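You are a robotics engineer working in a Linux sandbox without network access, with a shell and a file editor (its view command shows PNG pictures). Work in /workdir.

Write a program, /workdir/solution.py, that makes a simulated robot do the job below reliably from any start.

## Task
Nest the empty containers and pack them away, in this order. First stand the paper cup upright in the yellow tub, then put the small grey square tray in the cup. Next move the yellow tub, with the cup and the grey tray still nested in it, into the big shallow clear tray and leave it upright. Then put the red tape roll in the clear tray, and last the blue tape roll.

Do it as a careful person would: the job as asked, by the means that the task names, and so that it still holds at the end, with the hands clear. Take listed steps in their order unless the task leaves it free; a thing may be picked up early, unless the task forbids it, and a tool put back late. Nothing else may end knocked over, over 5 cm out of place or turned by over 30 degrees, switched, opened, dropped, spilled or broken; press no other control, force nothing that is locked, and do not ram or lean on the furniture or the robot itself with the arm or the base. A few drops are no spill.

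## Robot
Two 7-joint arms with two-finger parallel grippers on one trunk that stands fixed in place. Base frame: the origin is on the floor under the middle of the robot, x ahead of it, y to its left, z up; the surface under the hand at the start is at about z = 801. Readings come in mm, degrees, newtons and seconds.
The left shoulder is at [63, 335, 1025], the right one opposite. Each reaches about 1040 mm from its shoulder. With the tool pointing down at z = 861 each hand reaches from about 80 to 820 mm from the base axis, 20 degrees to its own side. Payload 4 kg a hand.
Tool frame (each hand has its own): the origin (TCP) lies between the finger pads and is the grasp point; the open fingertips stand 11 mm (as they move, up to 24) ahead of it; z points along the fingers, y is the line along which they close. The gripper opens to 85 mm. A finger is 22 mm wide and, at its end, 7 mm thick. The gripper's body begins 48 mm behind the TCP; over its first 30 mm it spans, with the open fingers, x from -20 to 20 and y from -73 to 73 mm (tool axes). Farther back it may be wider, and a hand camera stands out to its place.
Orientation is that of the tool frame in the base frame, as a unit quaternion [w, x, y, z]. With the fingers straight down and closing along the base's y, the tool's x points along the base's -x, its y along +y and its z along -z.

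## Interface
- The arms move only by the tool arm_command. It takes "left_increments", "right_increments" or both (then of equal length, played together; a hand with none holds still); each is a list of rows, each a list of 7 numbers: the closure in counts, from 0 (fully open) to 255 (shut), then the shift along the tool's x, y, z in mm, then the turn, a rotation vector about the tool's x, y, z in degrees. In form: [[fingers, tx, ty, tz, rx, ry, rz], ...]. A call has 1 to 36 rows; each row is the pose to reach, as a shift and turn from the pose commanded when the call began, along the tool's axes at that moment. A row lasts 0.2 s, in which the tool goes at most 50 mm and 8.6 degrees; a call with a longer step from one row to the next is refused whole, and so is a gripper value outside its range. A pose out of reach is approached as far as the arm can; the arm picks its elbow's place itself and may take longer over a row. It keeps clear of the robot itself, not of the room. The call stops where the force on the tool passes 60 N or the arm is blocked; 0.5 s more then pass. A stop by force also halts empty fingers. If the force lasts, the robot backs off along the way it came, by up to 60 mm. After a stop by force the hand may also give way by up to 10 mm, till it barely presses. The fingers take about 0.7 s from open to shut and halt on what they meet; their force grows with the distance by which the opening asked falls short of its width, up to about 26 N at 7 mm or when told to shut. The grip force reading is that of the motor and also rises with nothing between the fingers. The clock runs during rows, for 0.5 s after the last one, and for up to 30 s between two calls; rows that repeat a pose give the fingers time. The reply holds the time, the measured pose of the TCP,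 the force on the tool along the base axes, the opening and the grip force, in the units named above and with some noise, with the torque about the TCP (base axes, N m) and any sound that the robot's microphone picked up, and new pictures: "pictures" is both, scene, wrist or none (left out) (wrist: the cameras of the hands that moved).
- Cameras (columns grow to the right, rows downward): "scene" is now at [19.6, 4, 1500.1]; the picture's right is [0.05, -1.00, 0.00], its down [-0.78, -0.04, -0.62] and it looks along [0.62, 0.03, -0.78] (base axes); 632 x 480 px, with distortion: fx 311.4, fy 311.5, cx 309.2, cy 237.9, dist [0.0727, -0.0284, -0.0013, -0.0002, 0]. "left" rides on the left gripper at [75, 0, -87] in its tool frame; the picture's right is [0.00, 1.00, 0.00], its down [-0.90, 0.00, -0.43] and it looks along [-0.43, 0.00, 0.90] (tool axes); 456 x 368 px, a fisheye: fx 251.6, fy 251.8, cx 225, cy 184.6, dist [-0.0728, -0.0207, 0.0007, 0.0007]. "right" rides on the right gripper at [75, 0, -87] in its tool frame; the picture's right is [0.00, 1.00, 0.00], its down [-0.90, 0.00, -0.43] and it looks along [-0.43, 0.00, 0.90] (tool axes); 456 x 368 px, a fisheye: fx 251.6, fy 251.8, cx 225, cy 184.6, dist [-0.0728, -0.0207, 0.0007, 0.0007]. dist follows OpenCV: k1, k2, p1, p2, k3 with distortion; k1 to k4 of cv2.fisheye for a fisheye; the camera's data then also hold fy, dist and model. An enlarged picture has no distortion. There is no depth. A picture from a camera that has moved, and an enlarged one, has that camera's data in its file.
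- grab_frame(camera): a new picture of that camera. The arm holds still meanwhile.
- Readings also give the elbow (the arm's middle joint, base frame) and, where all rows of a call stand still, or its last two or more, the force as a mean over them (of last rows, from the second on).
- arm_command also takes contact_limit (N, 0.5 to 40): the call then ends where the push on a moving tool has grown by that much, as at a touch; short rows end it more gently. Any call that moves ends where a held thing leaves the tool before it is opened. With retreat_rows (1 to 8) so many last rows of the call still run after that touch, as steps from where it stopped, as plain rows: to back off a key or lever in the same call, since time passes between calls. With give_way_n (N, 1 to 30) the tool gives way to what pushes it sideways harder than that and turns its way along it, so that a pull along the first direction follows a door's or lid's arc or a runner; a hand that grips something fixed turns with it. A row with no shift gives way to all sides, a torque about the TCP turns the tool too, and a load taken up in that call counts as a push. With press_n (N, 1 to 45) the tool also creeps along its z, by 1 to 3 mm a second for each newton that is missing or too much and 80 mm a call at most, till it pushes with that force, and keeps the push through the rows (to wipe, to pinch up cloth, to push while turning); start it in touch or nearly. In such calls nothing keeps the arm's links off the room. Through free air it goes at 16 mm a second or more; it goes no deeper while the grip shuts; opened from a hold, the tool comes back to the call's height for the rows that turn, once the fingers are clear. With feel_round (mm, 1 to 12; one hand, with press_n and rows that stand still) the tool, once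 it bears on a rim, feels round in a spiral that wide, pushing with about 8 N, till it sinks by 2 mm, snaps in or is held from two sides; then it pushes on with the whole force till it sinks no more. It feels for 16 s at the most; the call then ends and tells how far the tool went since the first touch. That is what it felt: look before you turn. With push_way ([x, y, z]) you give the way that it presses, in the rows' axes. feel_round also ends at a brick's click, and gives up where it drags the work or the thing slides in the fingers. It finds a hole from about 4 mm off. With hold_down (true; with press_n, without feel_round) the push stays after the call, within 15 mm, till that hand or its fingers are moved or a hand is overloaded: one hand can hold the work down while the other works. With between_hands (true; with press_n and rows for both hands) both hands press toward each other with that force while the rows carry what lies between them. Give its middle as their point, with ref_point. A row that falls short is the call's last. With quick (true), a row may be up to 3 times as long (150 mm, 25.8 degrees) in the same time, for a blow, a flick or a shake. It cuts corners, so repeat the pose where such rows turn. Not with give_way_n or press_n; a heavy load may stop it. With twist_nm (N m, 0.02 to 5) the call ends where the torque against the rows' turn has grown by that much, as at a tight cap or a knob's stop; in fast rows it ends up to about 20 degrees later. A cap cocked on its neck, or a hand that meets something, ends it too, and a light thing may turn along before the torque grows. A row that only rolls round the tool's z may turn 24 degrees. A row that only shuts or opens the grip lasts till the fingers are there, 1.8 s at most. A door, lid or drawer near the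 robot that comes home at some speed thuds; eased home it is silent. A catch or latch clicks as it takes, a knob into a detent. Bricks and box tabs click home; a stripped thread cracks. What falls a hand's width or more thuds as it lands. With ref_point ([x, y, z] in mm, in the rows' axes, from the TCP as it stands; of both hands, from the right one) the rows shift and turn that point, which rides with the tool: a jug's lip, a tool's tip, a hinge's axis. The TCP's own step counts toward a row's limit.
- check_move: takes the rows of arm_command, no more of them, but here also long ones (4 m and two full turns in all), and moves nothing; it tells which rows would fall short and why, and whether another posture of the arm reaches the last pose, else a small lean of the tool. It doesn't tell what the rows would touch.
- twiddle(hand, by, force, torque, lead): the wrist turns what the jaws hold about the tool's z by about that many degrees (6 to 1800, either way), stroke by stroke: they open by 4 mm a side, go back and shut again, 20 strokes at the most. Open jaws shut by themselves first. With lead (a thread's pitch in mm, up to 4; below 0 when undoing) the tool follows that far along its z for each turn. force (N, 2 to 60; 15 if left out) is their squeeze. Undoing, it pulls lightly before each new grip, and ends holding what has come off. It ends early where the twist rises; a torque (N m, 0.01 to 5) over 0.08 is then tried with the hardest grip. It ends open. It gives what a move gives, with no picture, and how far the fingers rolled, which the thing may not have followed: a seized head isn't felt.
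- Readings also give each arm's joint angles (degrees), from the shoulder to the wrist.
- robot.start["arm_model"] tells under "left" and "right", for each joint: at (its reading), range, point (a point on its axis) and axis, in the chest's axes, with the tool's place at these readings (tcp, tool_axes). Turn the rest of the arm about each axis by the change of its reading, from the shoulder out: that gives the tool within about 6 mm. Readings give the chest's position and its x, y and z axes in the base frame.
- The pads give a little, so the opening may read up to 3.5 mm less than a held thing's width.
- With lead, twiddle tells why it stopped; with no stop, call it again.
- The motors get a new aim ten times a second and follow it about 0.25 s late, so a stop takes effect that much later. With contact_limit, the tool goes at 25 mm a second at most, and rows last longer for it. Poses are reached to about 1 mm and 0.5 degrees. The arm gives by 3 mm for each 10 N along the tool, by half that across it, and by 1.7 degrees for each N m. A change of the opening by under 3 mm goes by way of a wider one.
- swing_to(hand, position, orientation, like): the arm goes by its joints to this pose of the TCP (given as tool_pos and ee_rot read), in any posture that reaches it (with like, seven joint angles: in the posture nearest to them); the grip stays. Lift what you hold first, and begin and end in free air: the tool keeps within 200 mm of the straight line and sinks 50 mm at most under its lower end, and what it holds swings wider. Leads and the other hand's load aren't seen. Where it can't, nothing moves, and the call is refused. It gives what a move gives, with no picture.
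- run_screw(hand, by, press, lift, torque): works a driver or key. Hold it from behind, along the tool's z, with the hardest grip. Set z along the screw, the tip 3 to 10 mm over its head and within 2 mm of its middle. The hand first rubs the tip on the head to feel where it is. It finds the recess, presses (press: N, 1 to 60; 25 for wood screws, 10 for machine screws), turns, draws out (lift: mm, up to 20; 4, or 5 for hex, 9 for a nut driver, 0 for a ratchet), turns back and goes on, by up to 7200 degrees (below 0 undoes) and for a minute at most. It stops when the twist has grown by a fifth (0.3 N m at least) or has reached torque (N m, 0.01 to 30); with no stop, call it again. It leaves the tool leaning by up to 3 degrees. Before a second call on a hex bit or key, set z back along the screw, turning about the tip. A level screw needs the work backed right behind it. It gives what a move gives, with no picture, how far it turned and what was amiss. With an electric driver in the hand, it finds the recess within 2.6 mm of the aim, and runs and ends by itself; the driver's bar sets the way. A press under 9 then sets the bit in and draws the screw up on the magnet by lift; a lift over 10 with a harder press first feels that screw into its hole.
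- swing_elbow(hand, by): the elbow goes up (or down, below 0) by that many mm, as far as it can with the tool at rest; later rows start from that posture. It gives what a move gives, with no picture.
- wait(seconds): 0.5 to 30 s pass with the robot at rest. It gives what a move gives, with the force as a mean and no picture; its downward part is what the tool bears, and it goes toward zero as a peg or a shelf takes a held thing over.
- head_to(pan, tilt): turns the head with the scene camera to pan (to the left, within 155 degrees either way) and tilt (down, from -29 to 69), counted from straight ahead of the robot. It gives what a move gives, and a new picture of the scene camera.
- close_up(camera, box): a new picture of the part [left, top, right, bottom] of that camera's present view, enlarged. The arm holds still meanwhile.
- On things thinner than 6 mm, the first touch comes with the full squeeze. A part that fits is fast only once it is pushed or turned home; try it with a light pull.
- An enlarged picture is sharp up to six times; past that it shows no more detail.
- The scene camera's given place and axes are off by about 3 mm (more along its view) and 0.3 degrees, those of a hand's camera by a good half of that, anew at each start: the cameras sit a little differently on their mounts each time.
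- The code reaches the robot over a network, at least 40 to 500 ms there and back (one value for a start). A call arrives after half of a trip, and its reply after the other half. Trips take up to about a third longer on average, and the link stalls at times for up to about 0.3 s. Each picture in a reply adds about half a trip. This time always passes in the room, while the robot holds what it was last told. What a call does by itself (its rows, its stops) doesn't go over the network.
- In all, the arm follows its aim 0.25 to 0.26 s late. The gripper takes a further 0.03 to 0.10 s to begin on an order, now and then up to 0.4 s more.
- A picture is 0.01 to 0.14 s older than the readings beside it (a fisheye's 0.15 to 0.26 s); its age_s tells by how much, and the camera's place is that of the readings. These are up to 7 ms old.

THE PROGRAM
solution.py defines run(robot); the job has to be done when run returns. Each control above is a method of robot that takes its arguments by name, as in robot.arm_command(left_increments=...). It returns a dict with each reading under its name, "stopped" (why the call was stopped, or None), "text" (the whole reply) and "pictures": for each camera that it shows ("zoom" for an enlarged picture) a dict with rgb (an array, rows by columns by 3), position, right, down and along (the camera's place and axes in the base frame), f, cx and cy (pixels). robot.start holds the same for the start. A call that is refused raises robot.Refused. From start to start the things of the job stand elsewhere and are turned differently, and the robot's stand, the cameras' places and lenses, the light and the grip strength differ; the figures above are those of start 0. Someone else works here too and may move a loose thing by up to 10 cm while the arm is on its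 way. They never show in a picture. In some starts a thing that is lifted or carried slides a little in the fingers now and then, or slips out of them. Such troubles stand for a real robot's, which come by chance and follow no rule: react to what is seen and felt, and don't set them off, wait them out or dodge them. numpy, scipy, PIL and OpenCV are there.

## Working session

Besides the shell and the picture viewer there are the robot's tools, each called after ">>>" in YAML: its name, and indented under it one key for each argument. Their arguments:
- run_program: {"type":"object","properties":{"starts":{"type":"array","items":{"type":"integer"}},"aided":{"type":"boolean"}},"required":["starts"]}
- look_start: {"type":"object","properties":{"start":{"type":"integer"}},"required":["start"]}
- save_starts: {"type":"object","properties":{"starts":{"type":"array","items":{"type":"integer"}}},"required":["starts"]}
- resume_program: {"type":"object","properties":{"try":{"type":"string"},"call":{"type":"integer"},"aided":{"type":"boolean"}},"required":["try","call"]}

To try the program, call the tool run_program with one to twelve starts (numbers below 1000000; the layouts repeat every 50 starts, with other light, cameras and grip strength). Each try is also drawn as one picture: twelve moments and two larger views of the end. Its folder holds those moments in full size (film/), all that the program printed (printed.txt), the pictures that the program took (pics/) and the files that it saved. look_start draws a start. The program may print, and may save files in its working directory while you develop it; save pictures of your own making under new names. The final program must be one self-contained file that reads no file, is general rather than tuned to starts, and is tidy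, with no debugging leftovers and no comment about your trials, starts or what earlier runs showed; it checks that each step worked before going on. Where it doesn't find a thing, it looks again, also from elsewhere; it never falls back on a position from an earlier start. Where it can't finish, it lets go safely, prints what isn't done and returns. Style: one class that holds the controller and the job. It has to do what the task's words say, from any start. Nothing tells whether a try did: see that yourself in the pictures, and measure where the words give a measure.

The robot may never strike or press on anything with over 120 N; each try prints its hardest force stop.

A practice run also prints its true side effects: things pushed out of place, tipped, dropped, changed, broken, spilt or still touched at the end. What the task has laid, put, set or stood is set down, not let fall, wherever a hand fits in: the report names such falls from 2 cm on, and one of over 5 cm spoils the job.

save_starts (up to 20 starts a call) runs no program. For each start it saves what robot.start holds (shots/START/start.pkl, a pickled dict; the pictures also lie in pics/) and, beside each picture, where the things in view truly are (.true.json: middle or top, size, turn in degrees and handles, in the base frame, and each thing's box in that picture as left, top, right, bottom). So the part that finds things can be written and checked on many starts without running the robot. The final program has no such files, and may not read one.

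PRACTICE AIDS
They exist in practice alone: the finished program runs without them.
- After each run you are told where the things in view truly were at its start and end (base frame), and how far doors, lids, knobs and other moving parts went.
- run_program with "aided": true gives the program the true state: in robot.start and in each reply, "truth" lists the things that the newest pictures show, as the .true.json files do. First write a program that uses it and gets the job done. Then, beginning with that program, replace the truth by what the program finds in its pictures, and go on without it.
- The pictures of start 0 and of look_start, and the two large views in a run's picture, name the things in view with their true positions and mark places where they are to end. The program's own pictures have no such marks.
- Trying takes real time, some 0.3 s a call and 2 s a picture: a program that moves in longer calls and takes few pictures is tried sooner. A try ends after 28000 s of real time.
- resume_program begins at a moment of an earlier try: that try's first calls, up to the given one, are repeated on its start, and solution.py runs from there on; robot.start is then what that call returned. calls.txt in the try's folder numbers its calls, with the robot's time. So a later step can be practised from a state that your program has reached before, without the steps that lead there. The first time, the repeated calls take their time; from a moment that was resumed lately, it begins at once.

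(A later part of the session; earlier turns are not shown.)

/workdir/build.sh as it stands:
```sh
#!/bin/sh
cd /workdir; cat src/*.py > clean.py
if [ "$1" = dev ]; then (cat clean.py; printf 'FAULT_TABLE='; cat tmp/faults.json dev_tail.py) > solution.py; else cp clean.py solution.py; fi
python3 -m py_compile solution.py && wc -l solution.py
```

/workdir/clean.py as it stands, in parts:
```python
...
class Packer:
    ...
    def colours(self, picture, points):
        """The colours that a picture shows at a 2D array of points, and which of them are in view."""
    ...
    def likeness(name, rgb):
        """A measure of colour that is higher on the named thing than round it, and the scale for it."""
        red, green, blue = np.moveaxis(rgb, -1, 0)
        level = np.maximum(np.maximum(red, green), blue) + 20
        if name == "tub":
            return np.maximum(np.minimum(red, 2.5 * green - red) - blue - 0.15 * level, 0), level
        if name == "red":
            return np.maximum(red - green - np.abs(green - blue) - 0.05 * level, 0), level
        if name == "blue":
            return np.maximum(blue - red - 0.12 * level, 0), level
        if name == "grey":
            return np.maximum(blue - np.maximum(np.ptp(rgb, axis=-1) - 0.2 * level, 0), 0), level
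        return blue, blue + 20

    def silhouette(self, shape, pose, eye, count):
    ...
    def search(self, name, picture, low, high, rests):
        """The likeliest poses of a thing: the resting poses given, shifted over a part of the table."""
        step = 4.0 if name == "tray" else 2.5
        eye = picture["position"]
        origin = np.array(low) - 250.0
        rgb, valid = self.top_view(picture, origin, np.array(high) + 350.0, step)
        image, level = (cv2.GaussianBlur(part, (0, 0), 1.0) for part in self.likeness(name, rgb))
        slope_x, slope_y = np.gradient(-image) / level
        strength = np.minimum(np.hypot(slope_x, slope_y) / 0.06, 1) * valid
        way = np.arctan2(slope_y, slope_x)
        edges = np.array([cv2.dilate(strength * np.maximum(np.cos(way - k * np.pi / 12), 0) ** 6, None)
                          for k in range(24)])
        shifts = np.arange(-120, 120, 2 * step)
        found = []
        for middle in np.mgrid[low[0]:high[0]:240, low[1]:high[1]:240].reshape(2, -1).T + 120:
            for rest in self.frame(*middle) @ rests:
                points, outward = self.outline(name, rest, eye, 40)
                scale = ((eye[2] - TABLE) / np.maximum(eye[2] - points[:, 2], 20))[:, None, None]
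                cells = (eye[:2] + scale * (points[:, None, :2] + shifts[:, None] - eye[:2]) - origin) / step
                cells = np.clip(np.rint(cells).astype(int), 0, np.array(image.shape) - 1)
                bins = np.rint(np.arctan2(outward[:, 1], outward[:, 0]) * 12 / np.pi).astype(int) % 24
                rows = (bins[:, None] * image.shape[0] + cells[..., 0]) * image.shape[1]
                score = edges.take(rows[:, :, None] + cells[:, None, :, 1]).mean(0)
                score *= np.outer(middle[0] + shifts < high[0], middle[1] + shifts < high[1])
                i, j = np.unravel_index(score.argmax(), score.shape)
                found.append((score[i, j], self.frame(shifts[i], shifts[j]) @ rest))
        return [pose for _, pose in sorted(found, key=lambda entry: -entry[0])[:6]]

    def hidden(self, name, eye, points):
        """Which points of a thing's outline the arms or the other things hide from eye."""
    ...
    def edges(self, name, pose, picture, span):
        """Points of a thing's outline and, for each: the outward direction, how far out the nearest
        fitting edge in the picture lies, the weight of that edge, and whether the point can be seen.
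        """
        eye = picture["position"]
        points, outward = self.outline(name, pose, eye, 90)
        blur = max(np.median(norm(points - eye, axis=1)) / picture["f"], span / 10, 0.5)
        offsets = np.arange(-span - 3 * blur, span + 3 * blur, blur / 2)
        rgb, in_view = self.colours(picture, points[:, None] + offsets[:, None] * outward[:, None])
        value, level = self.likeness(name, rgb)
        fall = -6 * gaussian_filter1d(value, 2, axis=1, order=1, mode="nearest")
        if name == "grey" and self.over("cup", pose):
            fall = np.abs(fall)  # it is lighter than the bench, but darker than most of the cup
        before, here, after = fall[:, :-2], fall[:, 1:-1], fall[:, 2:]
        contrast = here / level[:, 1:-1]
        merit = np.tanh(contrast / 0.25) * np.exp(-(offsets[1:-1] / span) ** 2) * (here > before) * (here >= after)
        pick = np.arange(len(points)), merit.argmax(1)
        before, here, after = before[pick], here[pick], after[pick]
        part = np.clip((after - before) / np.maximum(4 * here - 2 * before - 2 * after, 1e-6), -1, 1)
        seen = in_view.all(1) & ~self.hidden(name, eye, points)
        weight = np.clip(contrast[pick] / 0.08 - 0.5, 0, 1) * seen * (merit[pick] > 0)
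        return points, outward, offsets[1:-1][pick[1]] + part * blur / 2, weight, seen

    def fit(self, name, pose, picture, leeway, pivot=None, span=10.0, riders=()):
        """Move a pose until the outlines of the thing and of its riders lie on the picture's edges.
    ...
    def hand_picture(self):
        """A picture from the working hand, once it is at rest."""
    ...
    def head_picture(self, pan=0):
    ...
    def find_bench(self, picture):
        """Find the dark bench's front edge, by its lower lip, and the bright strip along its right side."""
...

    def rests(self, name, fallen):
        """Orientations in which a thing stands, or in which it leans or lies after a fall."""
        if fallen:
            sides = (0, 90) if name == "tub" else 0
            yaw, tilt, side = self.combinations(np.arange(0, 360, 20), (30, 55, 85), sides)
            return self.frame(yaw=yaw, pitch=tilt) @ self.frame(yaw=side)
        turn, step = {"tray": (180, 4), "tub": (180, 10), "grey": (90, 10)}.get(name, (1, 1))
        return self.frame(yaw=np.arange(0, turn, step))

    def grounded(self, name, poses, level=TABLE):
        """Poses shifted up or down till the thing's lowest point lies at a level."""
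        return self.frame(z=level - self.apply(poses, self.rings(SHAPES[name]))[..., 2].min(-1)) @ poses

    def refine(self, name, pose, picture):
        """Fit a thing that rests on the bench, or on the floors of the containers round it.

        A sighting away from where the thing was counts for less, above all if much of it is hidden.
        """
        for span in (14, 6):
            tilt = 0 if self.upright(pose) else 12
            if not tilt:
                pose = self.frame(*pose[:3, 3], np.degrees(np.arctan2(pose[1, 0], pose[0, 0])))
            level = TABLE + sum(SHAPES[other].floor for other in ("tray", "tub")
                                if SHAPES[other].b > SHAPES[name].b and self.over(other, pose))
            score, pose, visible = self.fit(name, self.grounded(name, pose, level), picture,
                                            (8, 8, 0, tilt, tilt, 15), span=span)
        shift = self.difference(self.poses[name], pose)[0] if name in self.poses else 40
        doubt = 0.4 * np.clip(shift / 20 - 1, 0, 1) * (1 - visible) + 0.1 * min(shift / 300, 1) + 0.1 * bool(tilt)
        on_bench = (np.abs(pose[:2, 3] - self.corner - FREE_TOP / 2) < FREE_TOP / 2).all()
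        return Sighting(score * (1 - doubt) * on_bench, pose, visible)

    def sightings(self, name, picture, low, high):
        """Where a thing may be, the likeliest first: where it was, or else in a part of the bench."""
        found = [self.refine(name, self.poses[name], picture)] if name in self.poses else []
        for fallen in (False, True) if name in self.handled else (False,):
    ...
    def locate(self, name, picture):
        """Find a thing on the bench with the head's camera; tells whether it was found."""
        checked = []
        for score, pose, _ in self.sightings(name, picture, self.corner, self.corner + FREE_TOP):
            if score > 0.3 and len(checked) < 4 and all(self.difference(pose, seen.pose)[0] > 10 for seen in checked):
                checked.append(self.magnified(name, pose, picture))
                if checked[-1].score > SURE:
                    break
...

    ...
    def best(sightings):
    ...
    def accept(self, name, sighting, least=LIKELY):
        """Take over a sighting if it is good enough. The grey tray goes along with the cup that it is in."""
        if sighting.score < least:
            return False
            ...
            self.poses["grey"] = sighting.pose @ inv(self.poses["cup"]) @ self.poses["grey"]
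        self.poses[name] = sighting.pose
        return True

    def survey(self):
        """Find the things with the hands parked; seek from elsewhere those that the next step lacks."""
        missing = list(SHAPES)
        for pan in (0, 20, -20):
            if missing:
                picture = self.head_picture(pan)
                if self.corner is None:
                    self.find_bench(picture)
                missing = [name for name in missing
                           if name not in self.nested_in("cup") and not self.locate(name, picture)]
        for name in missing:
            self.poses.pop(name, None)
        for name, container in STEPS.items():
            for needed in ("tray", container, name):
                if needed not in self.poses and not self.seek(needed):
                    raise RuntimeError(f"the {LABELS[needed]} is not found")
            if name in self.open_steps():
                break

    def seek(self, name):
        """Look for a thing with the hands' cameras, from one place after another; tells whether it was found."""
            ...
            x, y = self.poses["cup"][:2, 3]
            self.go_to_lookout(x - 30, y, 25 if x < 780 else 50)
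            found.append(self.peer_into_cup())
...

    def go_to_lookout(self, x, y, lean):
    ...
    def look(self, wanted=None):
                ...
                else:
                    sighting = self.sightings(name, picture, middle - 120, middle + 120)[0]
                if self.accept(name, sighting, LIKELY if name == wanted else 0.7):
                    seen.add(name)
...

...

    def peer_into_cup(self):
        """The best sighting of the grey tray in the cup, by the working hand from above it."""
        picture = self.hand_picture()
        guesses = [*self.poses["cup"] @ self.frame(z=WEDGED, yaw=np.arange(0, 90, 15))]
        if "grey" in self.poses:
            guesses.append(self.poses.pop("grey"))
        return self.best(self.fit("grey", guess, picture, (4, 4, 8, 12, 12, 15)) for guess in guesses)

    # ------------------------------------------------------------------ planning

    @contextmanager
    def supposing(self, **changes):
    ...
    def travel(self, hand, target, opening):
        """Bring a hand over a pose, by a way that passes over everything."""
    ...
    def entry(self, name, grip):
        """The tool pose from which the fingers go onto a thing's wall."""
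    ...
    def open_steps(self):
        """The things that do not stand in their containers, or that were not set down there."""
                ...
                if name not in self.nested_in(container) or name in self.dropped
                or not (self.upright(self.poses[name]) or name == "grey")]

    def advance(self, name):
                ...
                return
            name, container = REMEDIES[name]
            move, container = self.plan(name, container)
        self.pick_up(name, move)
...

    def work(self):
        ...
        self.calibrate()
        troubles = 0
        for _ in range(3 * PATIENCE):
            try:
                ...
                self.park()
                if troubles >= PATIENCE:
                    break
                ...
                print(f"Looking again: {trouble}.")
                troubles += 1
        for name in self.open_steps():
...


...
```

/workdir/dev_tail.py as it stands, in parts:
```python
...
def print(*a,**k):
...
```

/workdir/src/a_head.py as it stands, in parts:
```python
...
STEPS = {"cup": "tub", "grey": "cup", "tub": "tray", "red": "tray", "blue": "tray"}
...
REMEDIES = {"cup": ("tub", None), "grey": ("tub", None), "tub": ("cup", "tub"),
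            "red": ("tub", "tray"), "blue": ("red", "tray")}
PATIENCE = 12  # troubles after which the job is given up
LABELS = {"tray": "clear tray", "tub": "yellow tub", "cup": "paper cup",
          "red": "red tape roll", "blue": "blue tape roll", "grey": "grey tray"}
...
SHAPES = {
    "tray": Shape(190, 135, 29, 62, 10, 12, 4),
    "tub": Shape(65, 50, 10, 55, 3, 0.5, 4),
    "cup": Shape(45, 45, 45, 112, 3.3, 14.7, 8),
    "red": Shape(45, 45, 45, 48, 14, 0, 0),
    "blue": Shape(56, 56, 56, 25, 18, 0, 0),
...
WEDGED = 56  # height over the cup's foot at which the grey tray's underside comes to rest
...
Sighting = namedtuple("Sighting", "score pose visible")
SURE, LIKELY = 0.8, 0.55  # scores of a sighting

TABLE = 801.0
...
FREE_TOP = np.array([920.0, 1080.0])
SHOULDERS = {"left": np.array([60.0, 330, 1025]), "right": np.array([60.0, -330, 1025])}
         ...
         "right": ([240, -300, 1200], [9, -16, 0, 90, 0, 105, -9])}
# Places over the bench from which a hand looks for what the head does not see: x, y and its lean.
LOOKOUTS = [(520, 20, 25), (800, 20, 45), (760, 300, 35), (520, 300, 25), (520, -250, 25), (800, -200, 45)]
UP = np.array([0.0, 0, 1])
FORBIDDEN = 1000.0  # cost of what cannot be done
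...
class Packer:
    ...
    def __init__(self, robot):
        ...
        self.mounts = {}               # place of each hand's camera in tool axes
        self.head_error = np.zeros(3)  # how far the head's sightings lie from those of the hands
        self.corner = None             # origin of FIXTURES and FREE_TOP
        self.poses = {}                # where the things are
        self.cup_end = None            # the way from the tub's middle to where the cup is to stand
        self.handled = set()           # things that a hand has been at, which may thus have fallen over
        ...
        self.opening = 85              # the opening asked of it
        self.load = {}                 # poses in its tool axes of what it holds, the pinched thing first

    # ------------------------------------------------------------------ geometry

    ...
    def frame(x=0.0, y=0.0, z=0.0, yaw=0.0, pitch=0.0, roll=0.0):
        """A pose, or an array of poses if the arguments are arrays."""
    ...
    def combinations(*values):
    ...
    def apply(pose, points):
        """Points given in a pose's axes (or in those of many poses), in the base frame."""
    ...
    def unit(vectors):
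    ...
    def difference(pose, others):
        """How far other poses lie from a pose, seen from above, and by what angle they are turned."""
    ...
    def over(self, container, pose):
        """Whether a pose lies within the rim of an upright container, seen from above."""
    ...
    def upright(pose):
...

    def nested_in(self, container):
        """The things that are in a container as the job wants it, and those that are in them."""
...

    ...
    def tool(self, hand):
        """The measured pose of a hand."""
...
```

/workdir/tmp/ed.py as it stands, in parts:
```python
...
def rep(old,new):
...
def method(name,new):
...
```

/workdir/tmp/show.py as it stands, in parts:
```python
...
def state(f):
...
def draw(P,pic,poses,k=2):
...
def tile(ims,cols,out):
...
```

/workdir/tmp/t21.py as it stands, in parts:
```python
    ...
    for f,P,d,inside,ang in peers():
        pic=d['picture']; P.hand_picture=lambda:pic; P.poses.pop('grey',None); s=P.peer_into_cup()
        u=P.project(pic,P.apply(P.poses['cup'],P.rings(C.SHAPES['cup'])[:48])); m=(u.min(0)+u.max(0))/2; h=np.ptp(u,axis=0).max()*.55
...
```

```bash
cd /workdir/tmp && python3 - <<'E'
from ed import *
rep('''        if name == "grey" and self.over("cup", pose):
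            fall = np.abs(fall)  # it is lighter than the bench, but darker than most of the cup
''','')
method('peer_into_cup','''    def peer_into_cup(self):
        """A sighting of the grey tray in the cup, by the hand above it: the tray is bluer than the cup's wall."""
        picture, cup, tints = self.hand_picture(), self.poses["cup"], []
        for radius, height in ((16, WEDGED + 12), (39, 108)):
            ring = (cup @ self.frame(yaw=np.arange(0, 360, 10)) @ self.frame(radius, 0, height))[:, :3, 3]
            (rgb,), (in_view,) = self.colours(picture, ring[None])
            _, green, blue = rgb[in_view & ~self.hidden("grey", picture["position"], ring)].T + 1
            tints.append(np.median(blue / green) if len(blue) > 8 else np.nan)
        score = np.nan_to_num(np.interp(tints[0] / tints[1], (0.99, 1.02), (0, 1)))
        return Sighting(score, cup @ self.frame(z=WEDGED), 1.0)
''')
rep('''    def nested_in(self, container):''','''    def stands(self, pose):
        """Whether a pose is upright and down on the bench or a floor, rather than up on a rim."""
        return self.upright(pose) and pose[2, 3] < TABLE + 22

    def nested_in(self, container):''')
method('rests','''    def rests(self, name, fallen):
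        """Poses in which a thing stands, or in which it leans, lies or is caught on a rim after a fall."""
        if fallen:
            sides = (0, 90) if name == "tub" else 0
            yaw, tilt, side, height = self.combinations(np.arange(0, 360, 24), (10, 35, 60, 85), sides, (0, 40))
            return self.grounded(name, self.frame(yaw=yaw, pitch=tilt) @ self.frame(yaw=side), TABLE + height)
        turn, step = {"tray": (180, 4), "tub": (180, 10), "grey": (90, 10)}.get(name, (1, 1))
        return self.frame(z=TABLE, yaw=np.arange(0, turn, step))
''')
rep("def grounded(self, name, poses, level=TABLE):","def grounded(self, name, poses, level):")
method('refine','''    def refine(self, name, pose, picture):
        """Fit a thing that rests on the bench, on the floors of the containers round it, or on a rim.

        A sighting counts for less if the thing does not stand, or is away from where it was and much hidden.
        """
        for span in (14, 6) if self.stands(pose) else (20, 14, 10, 6):
            level = TABLE + sum(SHAPES[other].floor for other in ("tray", "tub")
                                if SHAPES[other].b > SHAPES[name].b and self.over(other, pose))
            if self.stands(pose):
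                pose = self.frame(*pose[:2, 3], level, np.degrees(np.arctan2(pose[1, 0], pose[0, 0])))
                leeway = (8, 8, 0, 0, 0, 15)
            else:
                pose = max(pose, self.grounded(name, pose, level), key=lambda option: option[2, 3])
                leeway = (20, 20, 15, 12, 12, 15)
            score, pose, visible = self.fit(name, pose, picture, leeway, span=span)
        shift = self.difference(self.poses[name], pose)[0] if name in self.poses else 40
        doubt = 0.4 * np.clip(shift / 20 - 1, 0, 1) * (1 - visible) + 0.1 * (min(shift / 300, 1) + (leeway[2] > 0))
        on_bench = (np.abs(pose[:2, 3] - self.corner - FREE_TOP / 2) < FREE_TOP / 2).all()
        sunk = (self.grounded(name, pose, TABLE) - pose)[2, 3] > 12
        return Sighting(score * (1 - doubt) * (on_bench and not sunk), pose, visible)
''')
method('sightings','''    def sightings(self, name, picture, middle, reach, thorough=True):
        """Where a thing may be, the likeliest first: where it was, or else within reach of a point."""
        found = [self.refine(name, self.poses[name], picture)] if name in self.poses else []
        for fallen in (False, True) if thorough and name in self.handled else (False,):
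            if all(sighting.score < SURE for sighting in found):
                guesses = self.search(name, picture, middle - reach, middle + reach, self.rests(name, fallen))
                found += [self.refine(name, pose, picture) for pose in guesses[:16 if fallen else 6]]
        return sorted(found, key=lambda sighting: -sighting.score)
''')
rep("key=lambda entry: -entry[0])[:6]]","key=lambda entry: -entry[0])]")
rep('"""The likeliest poses of a thing: the resting poses given, shifted over a part of the table."""','"""Poses that a thing may have, the likeliest first: resting poses, shifted over a part of the table."""')
rep("in self.sightings(name, picture, self.corner, self.corner + FREE_TOP):","in self.sightings(name, picture, self.corner + FREE_TOP / 2, FREE_TOP / 2):")
rep("self.sightings(name, picture, middle - 120, middle + 120)[0]","self.sightings(name, picture, middle, 120, thorough=name == wanted)[0]")
rep('''        self.poses[name] = sighting.pose
        return True''','''        self.poses[name], self.scores[name] = sighting.pose, sighting.score
        return True''')
rep('''        self.cup_end = None ''','''        self.scores = {}               # how well they were last seen there
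        self.cup_end = None ''')
method('survey','''    def survey(self):
        """Find the things with the hands parked; seek from elsewhere those that the next step is unsure of."""
        missing = list(SHAPES)
        for pan in (0, 20, -20):
            if missing:
                picture = self.head_picture(pan)
                if self.corner is None:
                    self.find_bench(picture)
                missing = [name for name in missing
                           if name not in self.nested_in("cup") and not self.locate(name, picture)]
        hints = dict(self.poses)
        for name in missing:
            self.poses.pop(name, None)
        for name, container in STEPS.items():
            for needed in dict.fromkeys(("tray", container, name)):
                if needed not in self.poses or (self.scores[needed] < 0.75 and name in self.open_steps()):
                    self.seek(needed, hints.get(needed))
            if name in self.open_steps():
                break
''')
method('seek','''    def seek(self, name, hint):
        """Look for a thing with the hands' cameras: over a pose that it may have, then all over the bench."""
        found = [Sighting(self.scores[name] - 0.1, self.poses[name], 1.0)] if name in self.poses else []
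        if name == "grey" and name in self.handled:
            self.go_to_lookout(*self.poses["cup"][:2, 3] - (30, 0))
            found.append(self.peer_into_cup())
        for spot in LOOKOUTS if hint is None else [hint[:2, 3], *LOOKOUTS]:
            if all(sighting.score < 0.75 for sighting in found):
                self.go_to_lookout(*spot)
                found += self.sightings(name, self.hand_picture(), spot, 240)
        if not self.accept(name, self.best(found)):
            self.poses.pop(name, None)
            raise RuntimeError(f"the {LABELS[name]} is not found")
''')
method('go_to_lookout','''    def go_to_lookout(self, x, y):
        """Bring the nearer hand high over a spot on the bench, or as near to that as it gets with ease."""
        hand = "left" if y > 0 else "right"
        x, y = np.clip((x, y), (450, self.corner[1] + 150), (880, 350))
        ahead, aside = np.subtract((x, y), SHOULDERS[hand][:2])
        lean = np.interp(np.hypot(ahead, aside), (600, 880), (25, 50))
        self.travel(hand, self.frame(x, y, TABLE + 230, np.degrees(np.arctan2(aside, ahead)), -lean, 180), 85)
''')
rep('''# Places over the bench from which a hand looks for what the head does not see: x, y and its lean.
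LOOKOUTS = [(520, 20, 25), (800, 20, 45), (760, 300, 35), (520, 300, 25), (520, -250, 25), (800, -200, 45)]
''','''# Spots on the bench over which a hand looks for what the head does not see.
LOOKOUTS = np.array([(520, 20), (850, 20), (760, 300), (520, 300), (520, -250), (880, -200)])
''')
rep('''                or not (self.upright(self.poses[name]) or name == "grey")]''','''                or not (self.stands(self.poses[name]) or name == "grey")]''')
rep('''            name, container = REMEDIES[name]
''','''            self.troubles += 1
            name, container = REMEDIES[name]
''')
rep('''        troubles = 0
''','')
rep("if troubles >= PATIENCE","if self.troubles >= PATIENCE")
rep("                troubles += 1","                self.troubles += 1")
rep('''the pinched thing first
''','''the pinched thing first
        self.troubles = 0
''')
E
../build.sh dev; cat > t23.py <<'E'
from show import *
import glob,time
np.set_printoptions(precision=2,suppress=True,linewidth=200)
ims=[]
for a in sys.argv[1:]:
    f,n=a.split(':'); P,d=state('/workdir/runs/'+f+'.pkl'); t=d['truth'][n]; pic=d['picture']; t0=time.time()
    S=P.sightings(n,pic,*((P.tool(P.hand)[:2,3],240) if pic.get('model')=='fisheye' else (P.corner+C.FREE_TOP/2,C.FREE_TOP/2)))
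    print(a,t['centre'],t['tilt'],round(time.time()-t0,1))
    for s in S[:3]: print('   ',round(s.score,2),P.apply(s.pose,np.array([[0,0,C.SHAPES[n].height/2]]))[0]-t['centre'],round(np.degrees(np.arccos(min(1,s.pose[2,2])))))
    ims.append(draw(P,pic,[(n,S[0].pose)],1))
tile(ims,3,'show.png')
E
ls ../runs/015_start150/st0[3-4]* ../runs/015_start156/st0[3-4]* ../runs/015_start166/st1[0-6]*
```

```text
1158 solution.py
../runs/015_start150/st030.pkl
../runs/015_start150/st043.pkl
../runs/015_start150/st046.pkl
../runs/015_start156/st030.pkl
../runs/015_start156/st043.pkl
../runs/015_start156/st046.pkl
../runs/015_start166/st104.pkl
../runs/015_start166/st112.pkl
../runs/015_start166/st124.pkl
../runs/015_start166/st129.pkl
../runs/015_start166/st137.pkl
../runs/015_start166/st140.pkl
../runs/015_start166/st143.pkl
../runs/015_start166/st146.pkl
../runs/015_start166/st150.pkl
../runs/015_start166/st153.pkl
../runs/015_start166/st156.pkl
../runs/015_start166/st160.pkl
../runs/015_start166/st167.pkl
```

```bash
cd /workdir/tmp && python3 t23.py 015_start150/st030:cup 015_start150/st043:cup 015_start156/st030:cup 015_start156/st043:cup 015_start166/st112:cup 015_start166/st153:cup 015_start166/st140:cup 015_start166/st156:tub
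```

```text
015_start150/st030:cup [440.0, 54.0, 913.0] 0 3.5
    0.84 [ 35.45   2.97 -16.97] 25
    0.84 [ 52.6   19.77 -17.02] 44
    0.81 [ 66.09  -2.25 -30.92] 44
015_start150/st043:cup [480.0, 89.0, 876.0] 51 1.7
    0.82 [0.11 0.97 1.19] 51
    0.82 [0.1  0.93 1.27] 51
    0.68 [ 12.64  48.11 -19.94] 48
015_start156/st030:cup [545.0, -46.0, 913.0] 0 3.5
    0.8 [ 76.26   7.96 -25.79] 50
    0.79 [67.56 -4.58 -9.98] 52
    0.78 [-3.04  2.69  4.9 ] 1
015_start156/st043:cup [545.0, -46.0, 913.0] 0 1.7
    0.67 [ -2.2   35.39 -10.33] 34
    0.67 [-0.48  2.38 -2.17] 2
    0.67 [-10.17  29.29 -11.48] 29
015_start166/st112:cup [792.0, -178.0, 883.0] 55 3.1
    0.76 [-409.34   14.97    3.2 ] 40
    0.76 [-416.73   18.56   15.87] 39
    0.74 [-423.74   11.24   10.3 ] 30
015_start166/st153:cup [792.0, -178.0, 883.0] 55 1.8
    0.71 [ 0.9   0.19 -2.92] 54
    0.71 [ 0.59 -0.03 -1.4 ] 54
    0.71 [ 0.65  0.   -1.65] 54
015_start166/st140:cup [792.0, -178.0, 883.0] 55 1.8
    0.82 [ 0.69 -1.36 -0.12] 55
    0.81 [ 0.69 -1.27 -0.1 ] 55
    0.81 [ 0.63 -0.86  0.27] 55
015_start166/st156:tub [752.0, -193.0, 862.0] 31 0.1
    0.9 [ 0.35  0.95 -0.74] 30
```

View /workdir/tmp/show.png

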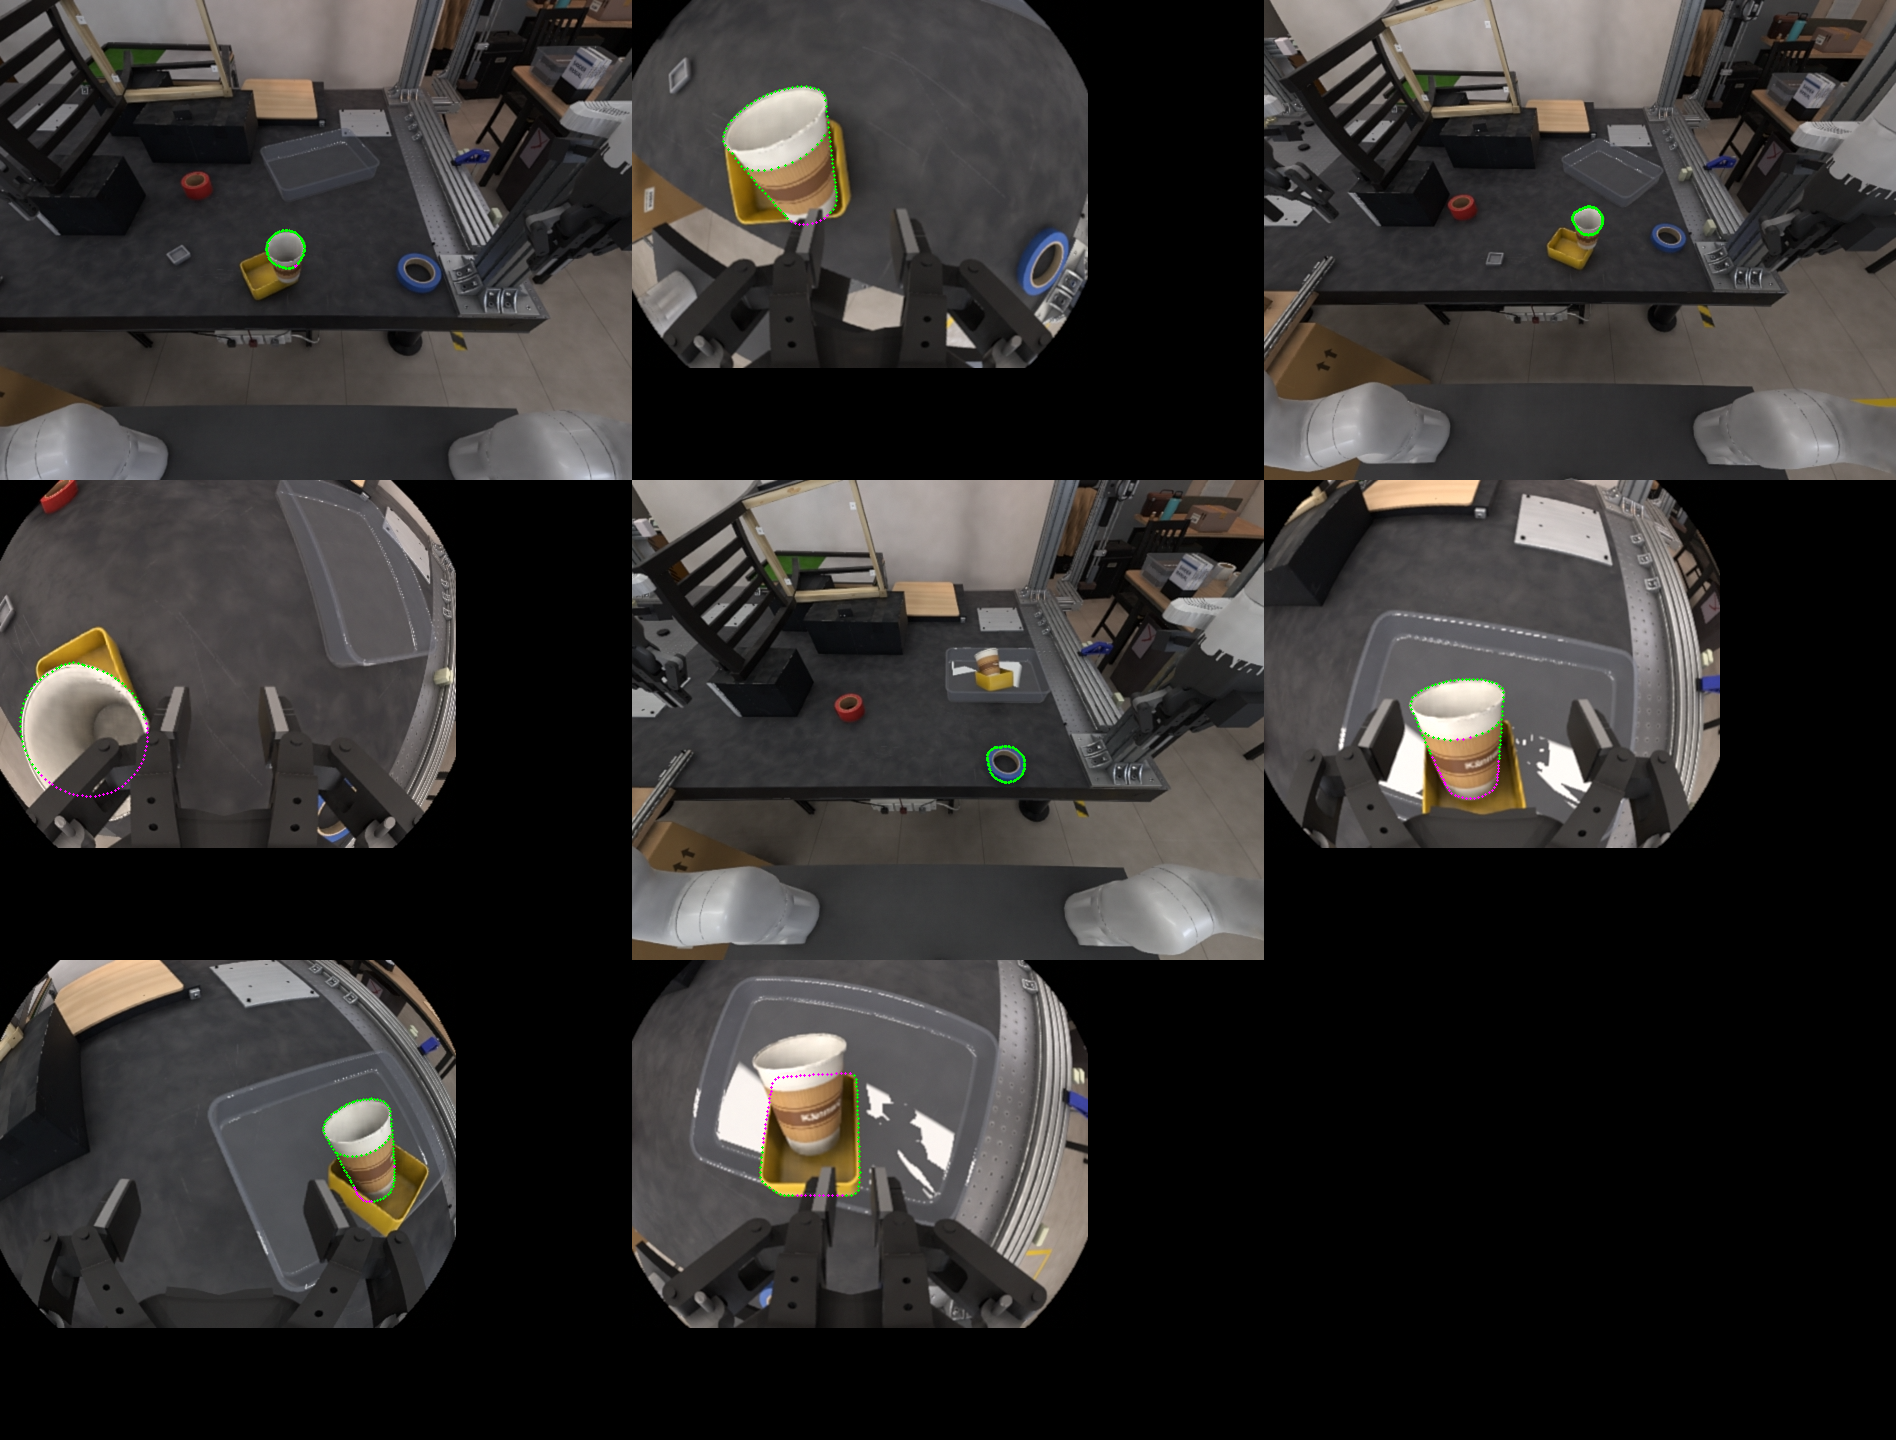

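```bash
cd /workdir/tmp && python3 - <<'E'
from ed import *
rep('''        return blue, blue + 20
''','''        light = np.minimum(red, blue) if name == "cup" else blue
        return light, light + 20
''')
rep('''        doubt = 0.4 * np.clip(shift / 20 - 1, 0, 1) * (1 - visible) + 0.1 * (min(shift / 300, 1) + (leeway[2] > 0))
''','''        doubt = 0.4 * np.clip(shift / 20 - 1, 0, 1) * (1 - visible) + 0.1 * min(shift / 300, 1)
        if not self.stands(pose):
            end_on = abs(self.unit(picture["position"] - pose[:3, 3]) @ pose[:3, 2]) > 0.94
            doubt += 0.25 if name == "cup" and end_on else 0.1  # the mouth alone fits any cup
''')
rep('''                if needed not in self.poses or (self.scores[needed] < 0.75 and name in self.open_steps()):
                    self.seek(needed, hints.get(needed))
''','''                if needed not in self.poses or (name in self.open_steps() and self.doubtful(needed)):
                    self.seek(needed, hints.get(needed))
''')
rep('''    def seek(self, name, hint):''','''    def doubtful(self, name):
        return self.scores[name] < GOOD or not self.stands(self.poses[name])

    def seek(self, name, hint):''')
rep("self.scores[name] - 0.1,","self.scores[name] - 0.2,")
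rep("sighting.score < 0.75 for","sighting.score < GOOD for")
rep("LIKELY if name == wanted else 0.7)","LIKELY if name == wanted else GOOD)")
rep("SURE, LIKELY = 0.8, 0.55","SURE, GOOD, LIKELY = 0.8, 0.72, 0.55")
E
../build.sh dev; python3 t23.py 015_start150/st030:cup 015_start150/st043:cup 015_start156/st030:cup 015_start156/st043:cup 015_start166/st112:cup 015_start166/st153:cup
```

```text
1165 solution.py
015_start150/st030:cup [440.0, 54.0, 913.0] 0 3.2
    0.79 [-1.02  1.21  2.58] 0
    0.79 [0.01 1.39 1.2 ] 1
    0.79 [0.02 1.38 1.18] 0
015_start150/st043:cup [480.0, 89.0, 876.0] 51 1.6
    0.82 [0.11 0.97 1.2 ] 51
    0.82 [0.1  0.93 1.27] 51
    0.57 [ 12.18  48.39 -19.76] 49
015_start156/st030:cup [545.0, -46.0, 913.0] 0 3.1
    0.78 [-3.1   2.72  4.95] 1
    0.78 [-3.06  2.69  4.93] 1
    0.78 [-2.71  2.67  4.51] 1
015_start156/st043:cup [545.0, -46.0, 913.0] 0 1.6
    0.52 [ -2.2   35.39 -10.33] 34
    0.52 [-10.17  29.29 -11.48] 29
    0.52 [ 0.53  0.97 -0.75] 1
015_start166/st112:cup [792.0, -178.0, 883.0] 55 2.8
    0.58 [-421.57   13.97  -26.  ] 0
    0.57 [-421.18   13.16  -26.  ] 0
    0.57 [-383.24  -11.21  -31.28] 44
015_start166/st153:cup [792.0, -178.0, 883.0] 55 1.7
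    0.71 [ 0.89  0.2  -2.92] 54
    0.71 [ 0.59 -0.03 -1.39] 54
    0.71 [ 0.65  0.   -1.66] 54
```

>>> run_program:
  starts: [159,166,150,156]
  aided: true

```text
start 159: the program ran to its end; ended at 644 s after 432 calls; force stops 0; side effects: none; picture: runs/016_start159/film.png
truly, at the start (base frame, mm): paper cup middle [566.0, -204.0, 858.0], turned -129.0 degrees; count tub top [484.0, 14.0, 805.0], turned -180.0 degrees; bracket tray middle [546.0, 157.0, 809.0], turned -150.0 degrees; yellow parts tub middle [484.0, 14.0, 829.0], turned -180.0 degrees; tub tray top [925.0, -246.0, 805.0], turned -92.0 degrees; tape roll middle [830.0, 135.0, 825.0], turned 54.0 degrees; clear top tray middle [925.0, -246.0, 832.0], turned -92.0 degrees; masking tape middle [476.0, -374.0, 814.0], turned -111.0 degrees
truly, at the end (base frame, mm): paper cup middle [538.0, 145.0, 862.0], turned 149.0 degrees; count tub top [516.0, 148.0, 805.0], turned 165.0 degrees; bracket tray middle [550.0, -53.0, 809.0], turned -83.0 degrees; yellow parts tub middle [516.0, 148.0, 829.0], turned 165.0 degrees; tub tray top [925.0, -246.0, 805.0], turned -92.0 degrees; tape roll middle [830.0, 135.0, 825.0], turned 54.0 degrees; clear top tray middle [925.0, -246.0, 832.0], turned -92.0 degrees; masking tape middle [476.0, -374.0, 814.0], turned -111.0 degrees
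Looking again: the yellow tub slipped out of the fingers.
Looking again: the fingers did not get round the wall of the grey tray.
Looking again: the fingers did not get round the wall of the grey tray.
Looking again: the fingers did not get round the wall of the grey tray.
Looking again: the fingers did not get round the wall of the grey tray.
Looking again: the fingers did not get round the wall of the grey tray.
Looking again: the fingers did not get round the wall of the grey tray.
Looking again: the fingers did not get round the wall of the grey tray.
Looking again: the fingers did not get round the wall of the grey tray.
Looking again: the fingers did not get round the wall of the grey tray.
Looking again: the fingers did not get round the wall of the grey tray.
Looking again: the fingers did not get round the wall of the grey tray.
Not done: the grey tray has not been stood in the paper cup.
Not done: the yellow tub has not been stood in the clear tray.
Not done: the red tape roll has not been stood in the clear tray.
Not done: the blue tape roll has not been stood in the clear tray.
cup>tub:r17 grey>cup:l12 tub>tray:r29 DROP tub>None:l1 cup>None:r48 cup>tub:r17 grey>cup:r12 grey>cup:r12 grey>cup:r12 grey>cup:r12 grey>cup:r12 grey>cup:r12 grey>cup:r12 grey>cup:r12 grey>cup:r12 grey>cup:r12 grey>cup:r12 | corner [ 345.6 -474. ] room 130 j5 62.8

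start 166: the program ran to its end; ended at 405 s after 248 calls; force stops 0; side effects: none; picture: runs/016_start166/film.png
truly, at the start (base frame, mm): paper cup middle [571.0, -169.0, 858.0], turned 19.0 degrees; count tub top [498.0, 36.0, 805.0], turned 71.0 degrees; bracket tray middle [464.0, 212.0, 809.0], turned 119.0 degrees; yellow parts tub middle [498.0, 36.0, 829.0], turned 71.0 degrees; tub tray top [811.0, -203.0, 805.0], turned -91.0 degrees; tape roll middle [636.0, 328.0, 825.0], turned -166.0 degrees; clear top tray middle [811.0, -203.0, 832.0], turned -91.0 degrees; masking tape middle [418.0, -193.0, 814.0], turned 70.0 degrees
truly, at the end (base frame, mm): paper cup middle [826.0, -321.0, 866.0], turned -36.0 degrees; count tub top [804.0, -311.0, 809.0], turned -1.0 degrees; bracket tray middle [826.0, -321.0, 870.0], turned 119.0 degrees; yellow parts tub middle [804.0, -311.0, 833.0], turned -1.0 degrees; tub tray top [811.0, -203.0, 805.0], turned -91.0 degrees; tape roll middle [866.0, -97.0, 829.0], turned 167.0 degrees; clear top tray middle [811.0, -203.0, 832.0], turned -91.0 degrees; masking tape middle [771.0, -178.0, 818.0], turned 61.0 degrees
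Looking again: the yellow tub slipped out of the fingers.
Looking again: the blue tape roll slipped out of the fingers.
Looking again: the blue tape roll slipped out of the fingers.
cup>tub:r17 grey>cup:l12 tub>tray:r22 DROP tub>tray:r15 red>tray:r40 blue>tray:r15 blue>tray:r15 blue>tray:r15 | corner [ 339.1 -426. ] room 142 j5 24.9

start 150: the program ran to its end; ended at 364 s after 204 calls; force stops 0; side effects: paper cup was let fall 3 cm into its place; picture: runs/016_start150/film.png
truly, at the start (base frame, mm): paper cup middle [391.0, -54.0, 858.0], turned 94.0 degrees; count tub top [460.0, 106.0, 805.0], turned -61.0 degrees; bracket tray middle [532.0, 377.0, 809.0], turned 44.0 degrees; yellow parts tub middle [460.0, 106.0, 829.0], turned -61.0 degrees; tub tray top [946.0, -34.0, 805.0], turned 113.0 degrees; tape roll middle [820.0, 390.0, 825.0], turned 71.0 degrees; clear top tray middle [946.0, -34.0, 832.0], turned 113.0 degrees; masking tape middle [472.0, -302.0, 814.0], turned 129.0 degrees
truly, at the end (base frame, mm): paper cup middle [462.0, 51.0, 913.0], turned 111.0 degrees; count tub top [460.0, 106.0, 805.0], turned -61.0 degrees; bracket tray middle [532.0, 377.0, 809.0], turned 44.0 degrees; yellow parts tub middle [460.0, 106.0, 829.0], turned -61.0 degrees; tub tray top [946.0, -34.0, 805.0], turned 113.0 degrees; tape roll middle [820.0, 390.0, 825.0], turned 71.0 degrees; clear top tray middle [946.0, -34.0, 832.0], turned 113.0 degrees; masking tape middle [472.0, -302.0, 814.0], turned 129.0 degrees
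Looking again: the paper cup is not where it was.
Looking again: the paper cup slipped out of the fingers.
Looking again: the paper cup is not where it was.
Looking again: the paper cup is not where it was.
Looking again: the paper cup is not where it was.
Looking again: the paper cup is not where it was.
Looking again: the paper cup is not where it was.
Looking again: the paper cup is not where it was.
Looking again: the paper cup is not where it was.
Looking again: the paper cup is not where it was.
Looking again: the paper cup is not where it was.
Looking again: the paper cup is not where it was.
Not done: the paper cup has not been stood in the yellow tub.
Not done: the grey tray has not been stood in the paper cup.
Not done: the yellow tub has not been stood in the clear tray.
Not done: the red tape roll has not been stood in the clear tray.
Not done: the blue tape roll has not been stood in the clear tray.
cup>tub:r17 cup>tub:r17 DROP cup>tub:l17 cup>tub:l17 cup>tub:l17 cup>tub:l17 cup>tub:l17 cup>tub:l17 cup>tub:l17 cup>tub:l17 cup>tub:l17 cup>tub:l17 | corner [ 341.3 -372. ] room 143 j5 9.0

start 156: the program ran to its end; ended at 859 s after 435 calls; force stops 0; side effects: none; picture: runs/016_start156/film.png
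truly, at the start (base frame, mm): paper cup middle [517.0, -145.0, 858.0], turned 68.0 degrees; count tub top [541.0, 7.0, 805.0], turned -117.0 degrees; bracket tray middle [509.0, 258.0, 809.0], turned -2.0 degrees; yellow parts tub middle [541.0, 7.0, 829.0], turned -117.0 degrees; tub tray top [978.0, -164.0, 805.0], turned 45.0 degrees; tape roll middle [741.0, 423.0, 825.0], turned 123.0 degrees; clear top tray middle [978.0, -164.0, 832.0], turned 45.0 degrees; masking tape middle [602.0, -336.0, 814.0], turned -146.0 degrees
truly, at the end (base frame, mm): paper cup middle [1049.0, -106.0, 866.0], turned 111.0 degrees; bracket tray middle [1049.0, -106.0, 870.0], turned -43.0 degrees; yellow parts tub middle [1042.0, -127.0, 833.0], turned -90.0 degrees; tape roll middle [924.0, -128.0, 829.0], turned 91.0 degrees; clear top tray middle [978.0, -164.0, 832.0], turned 45.0 degrees; masking tape middle [915.0, -253.0, 818.0], turned -172.0 degrees
Looking again: the paper cup slipped out of the fingers.
Looking again: the paper cup is not where it was.
Looking again: the paper cup is not where it was.
Looking again: the paper cup is not where it was.
Looking again: the paper cup did not come to stand.
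Looking again: the yellow tub slipped out of the fingers.
Looking again: the blue tape roll slipped out of the fingers.
cup>tub:r17 DROP cup>tub:r17 cup>tub:r17 cup>tub:l17 cup>tub:l17 cup>tub:l17 grey>cup:l12 tub>None:l29 tub>None:l29 tub>tray:r58 red>tray:l54 blue>tray:r30 DROP blue>None:r36 blue>tray:r30 | corner [ 376. -420.] room 80 j5 33.1
```

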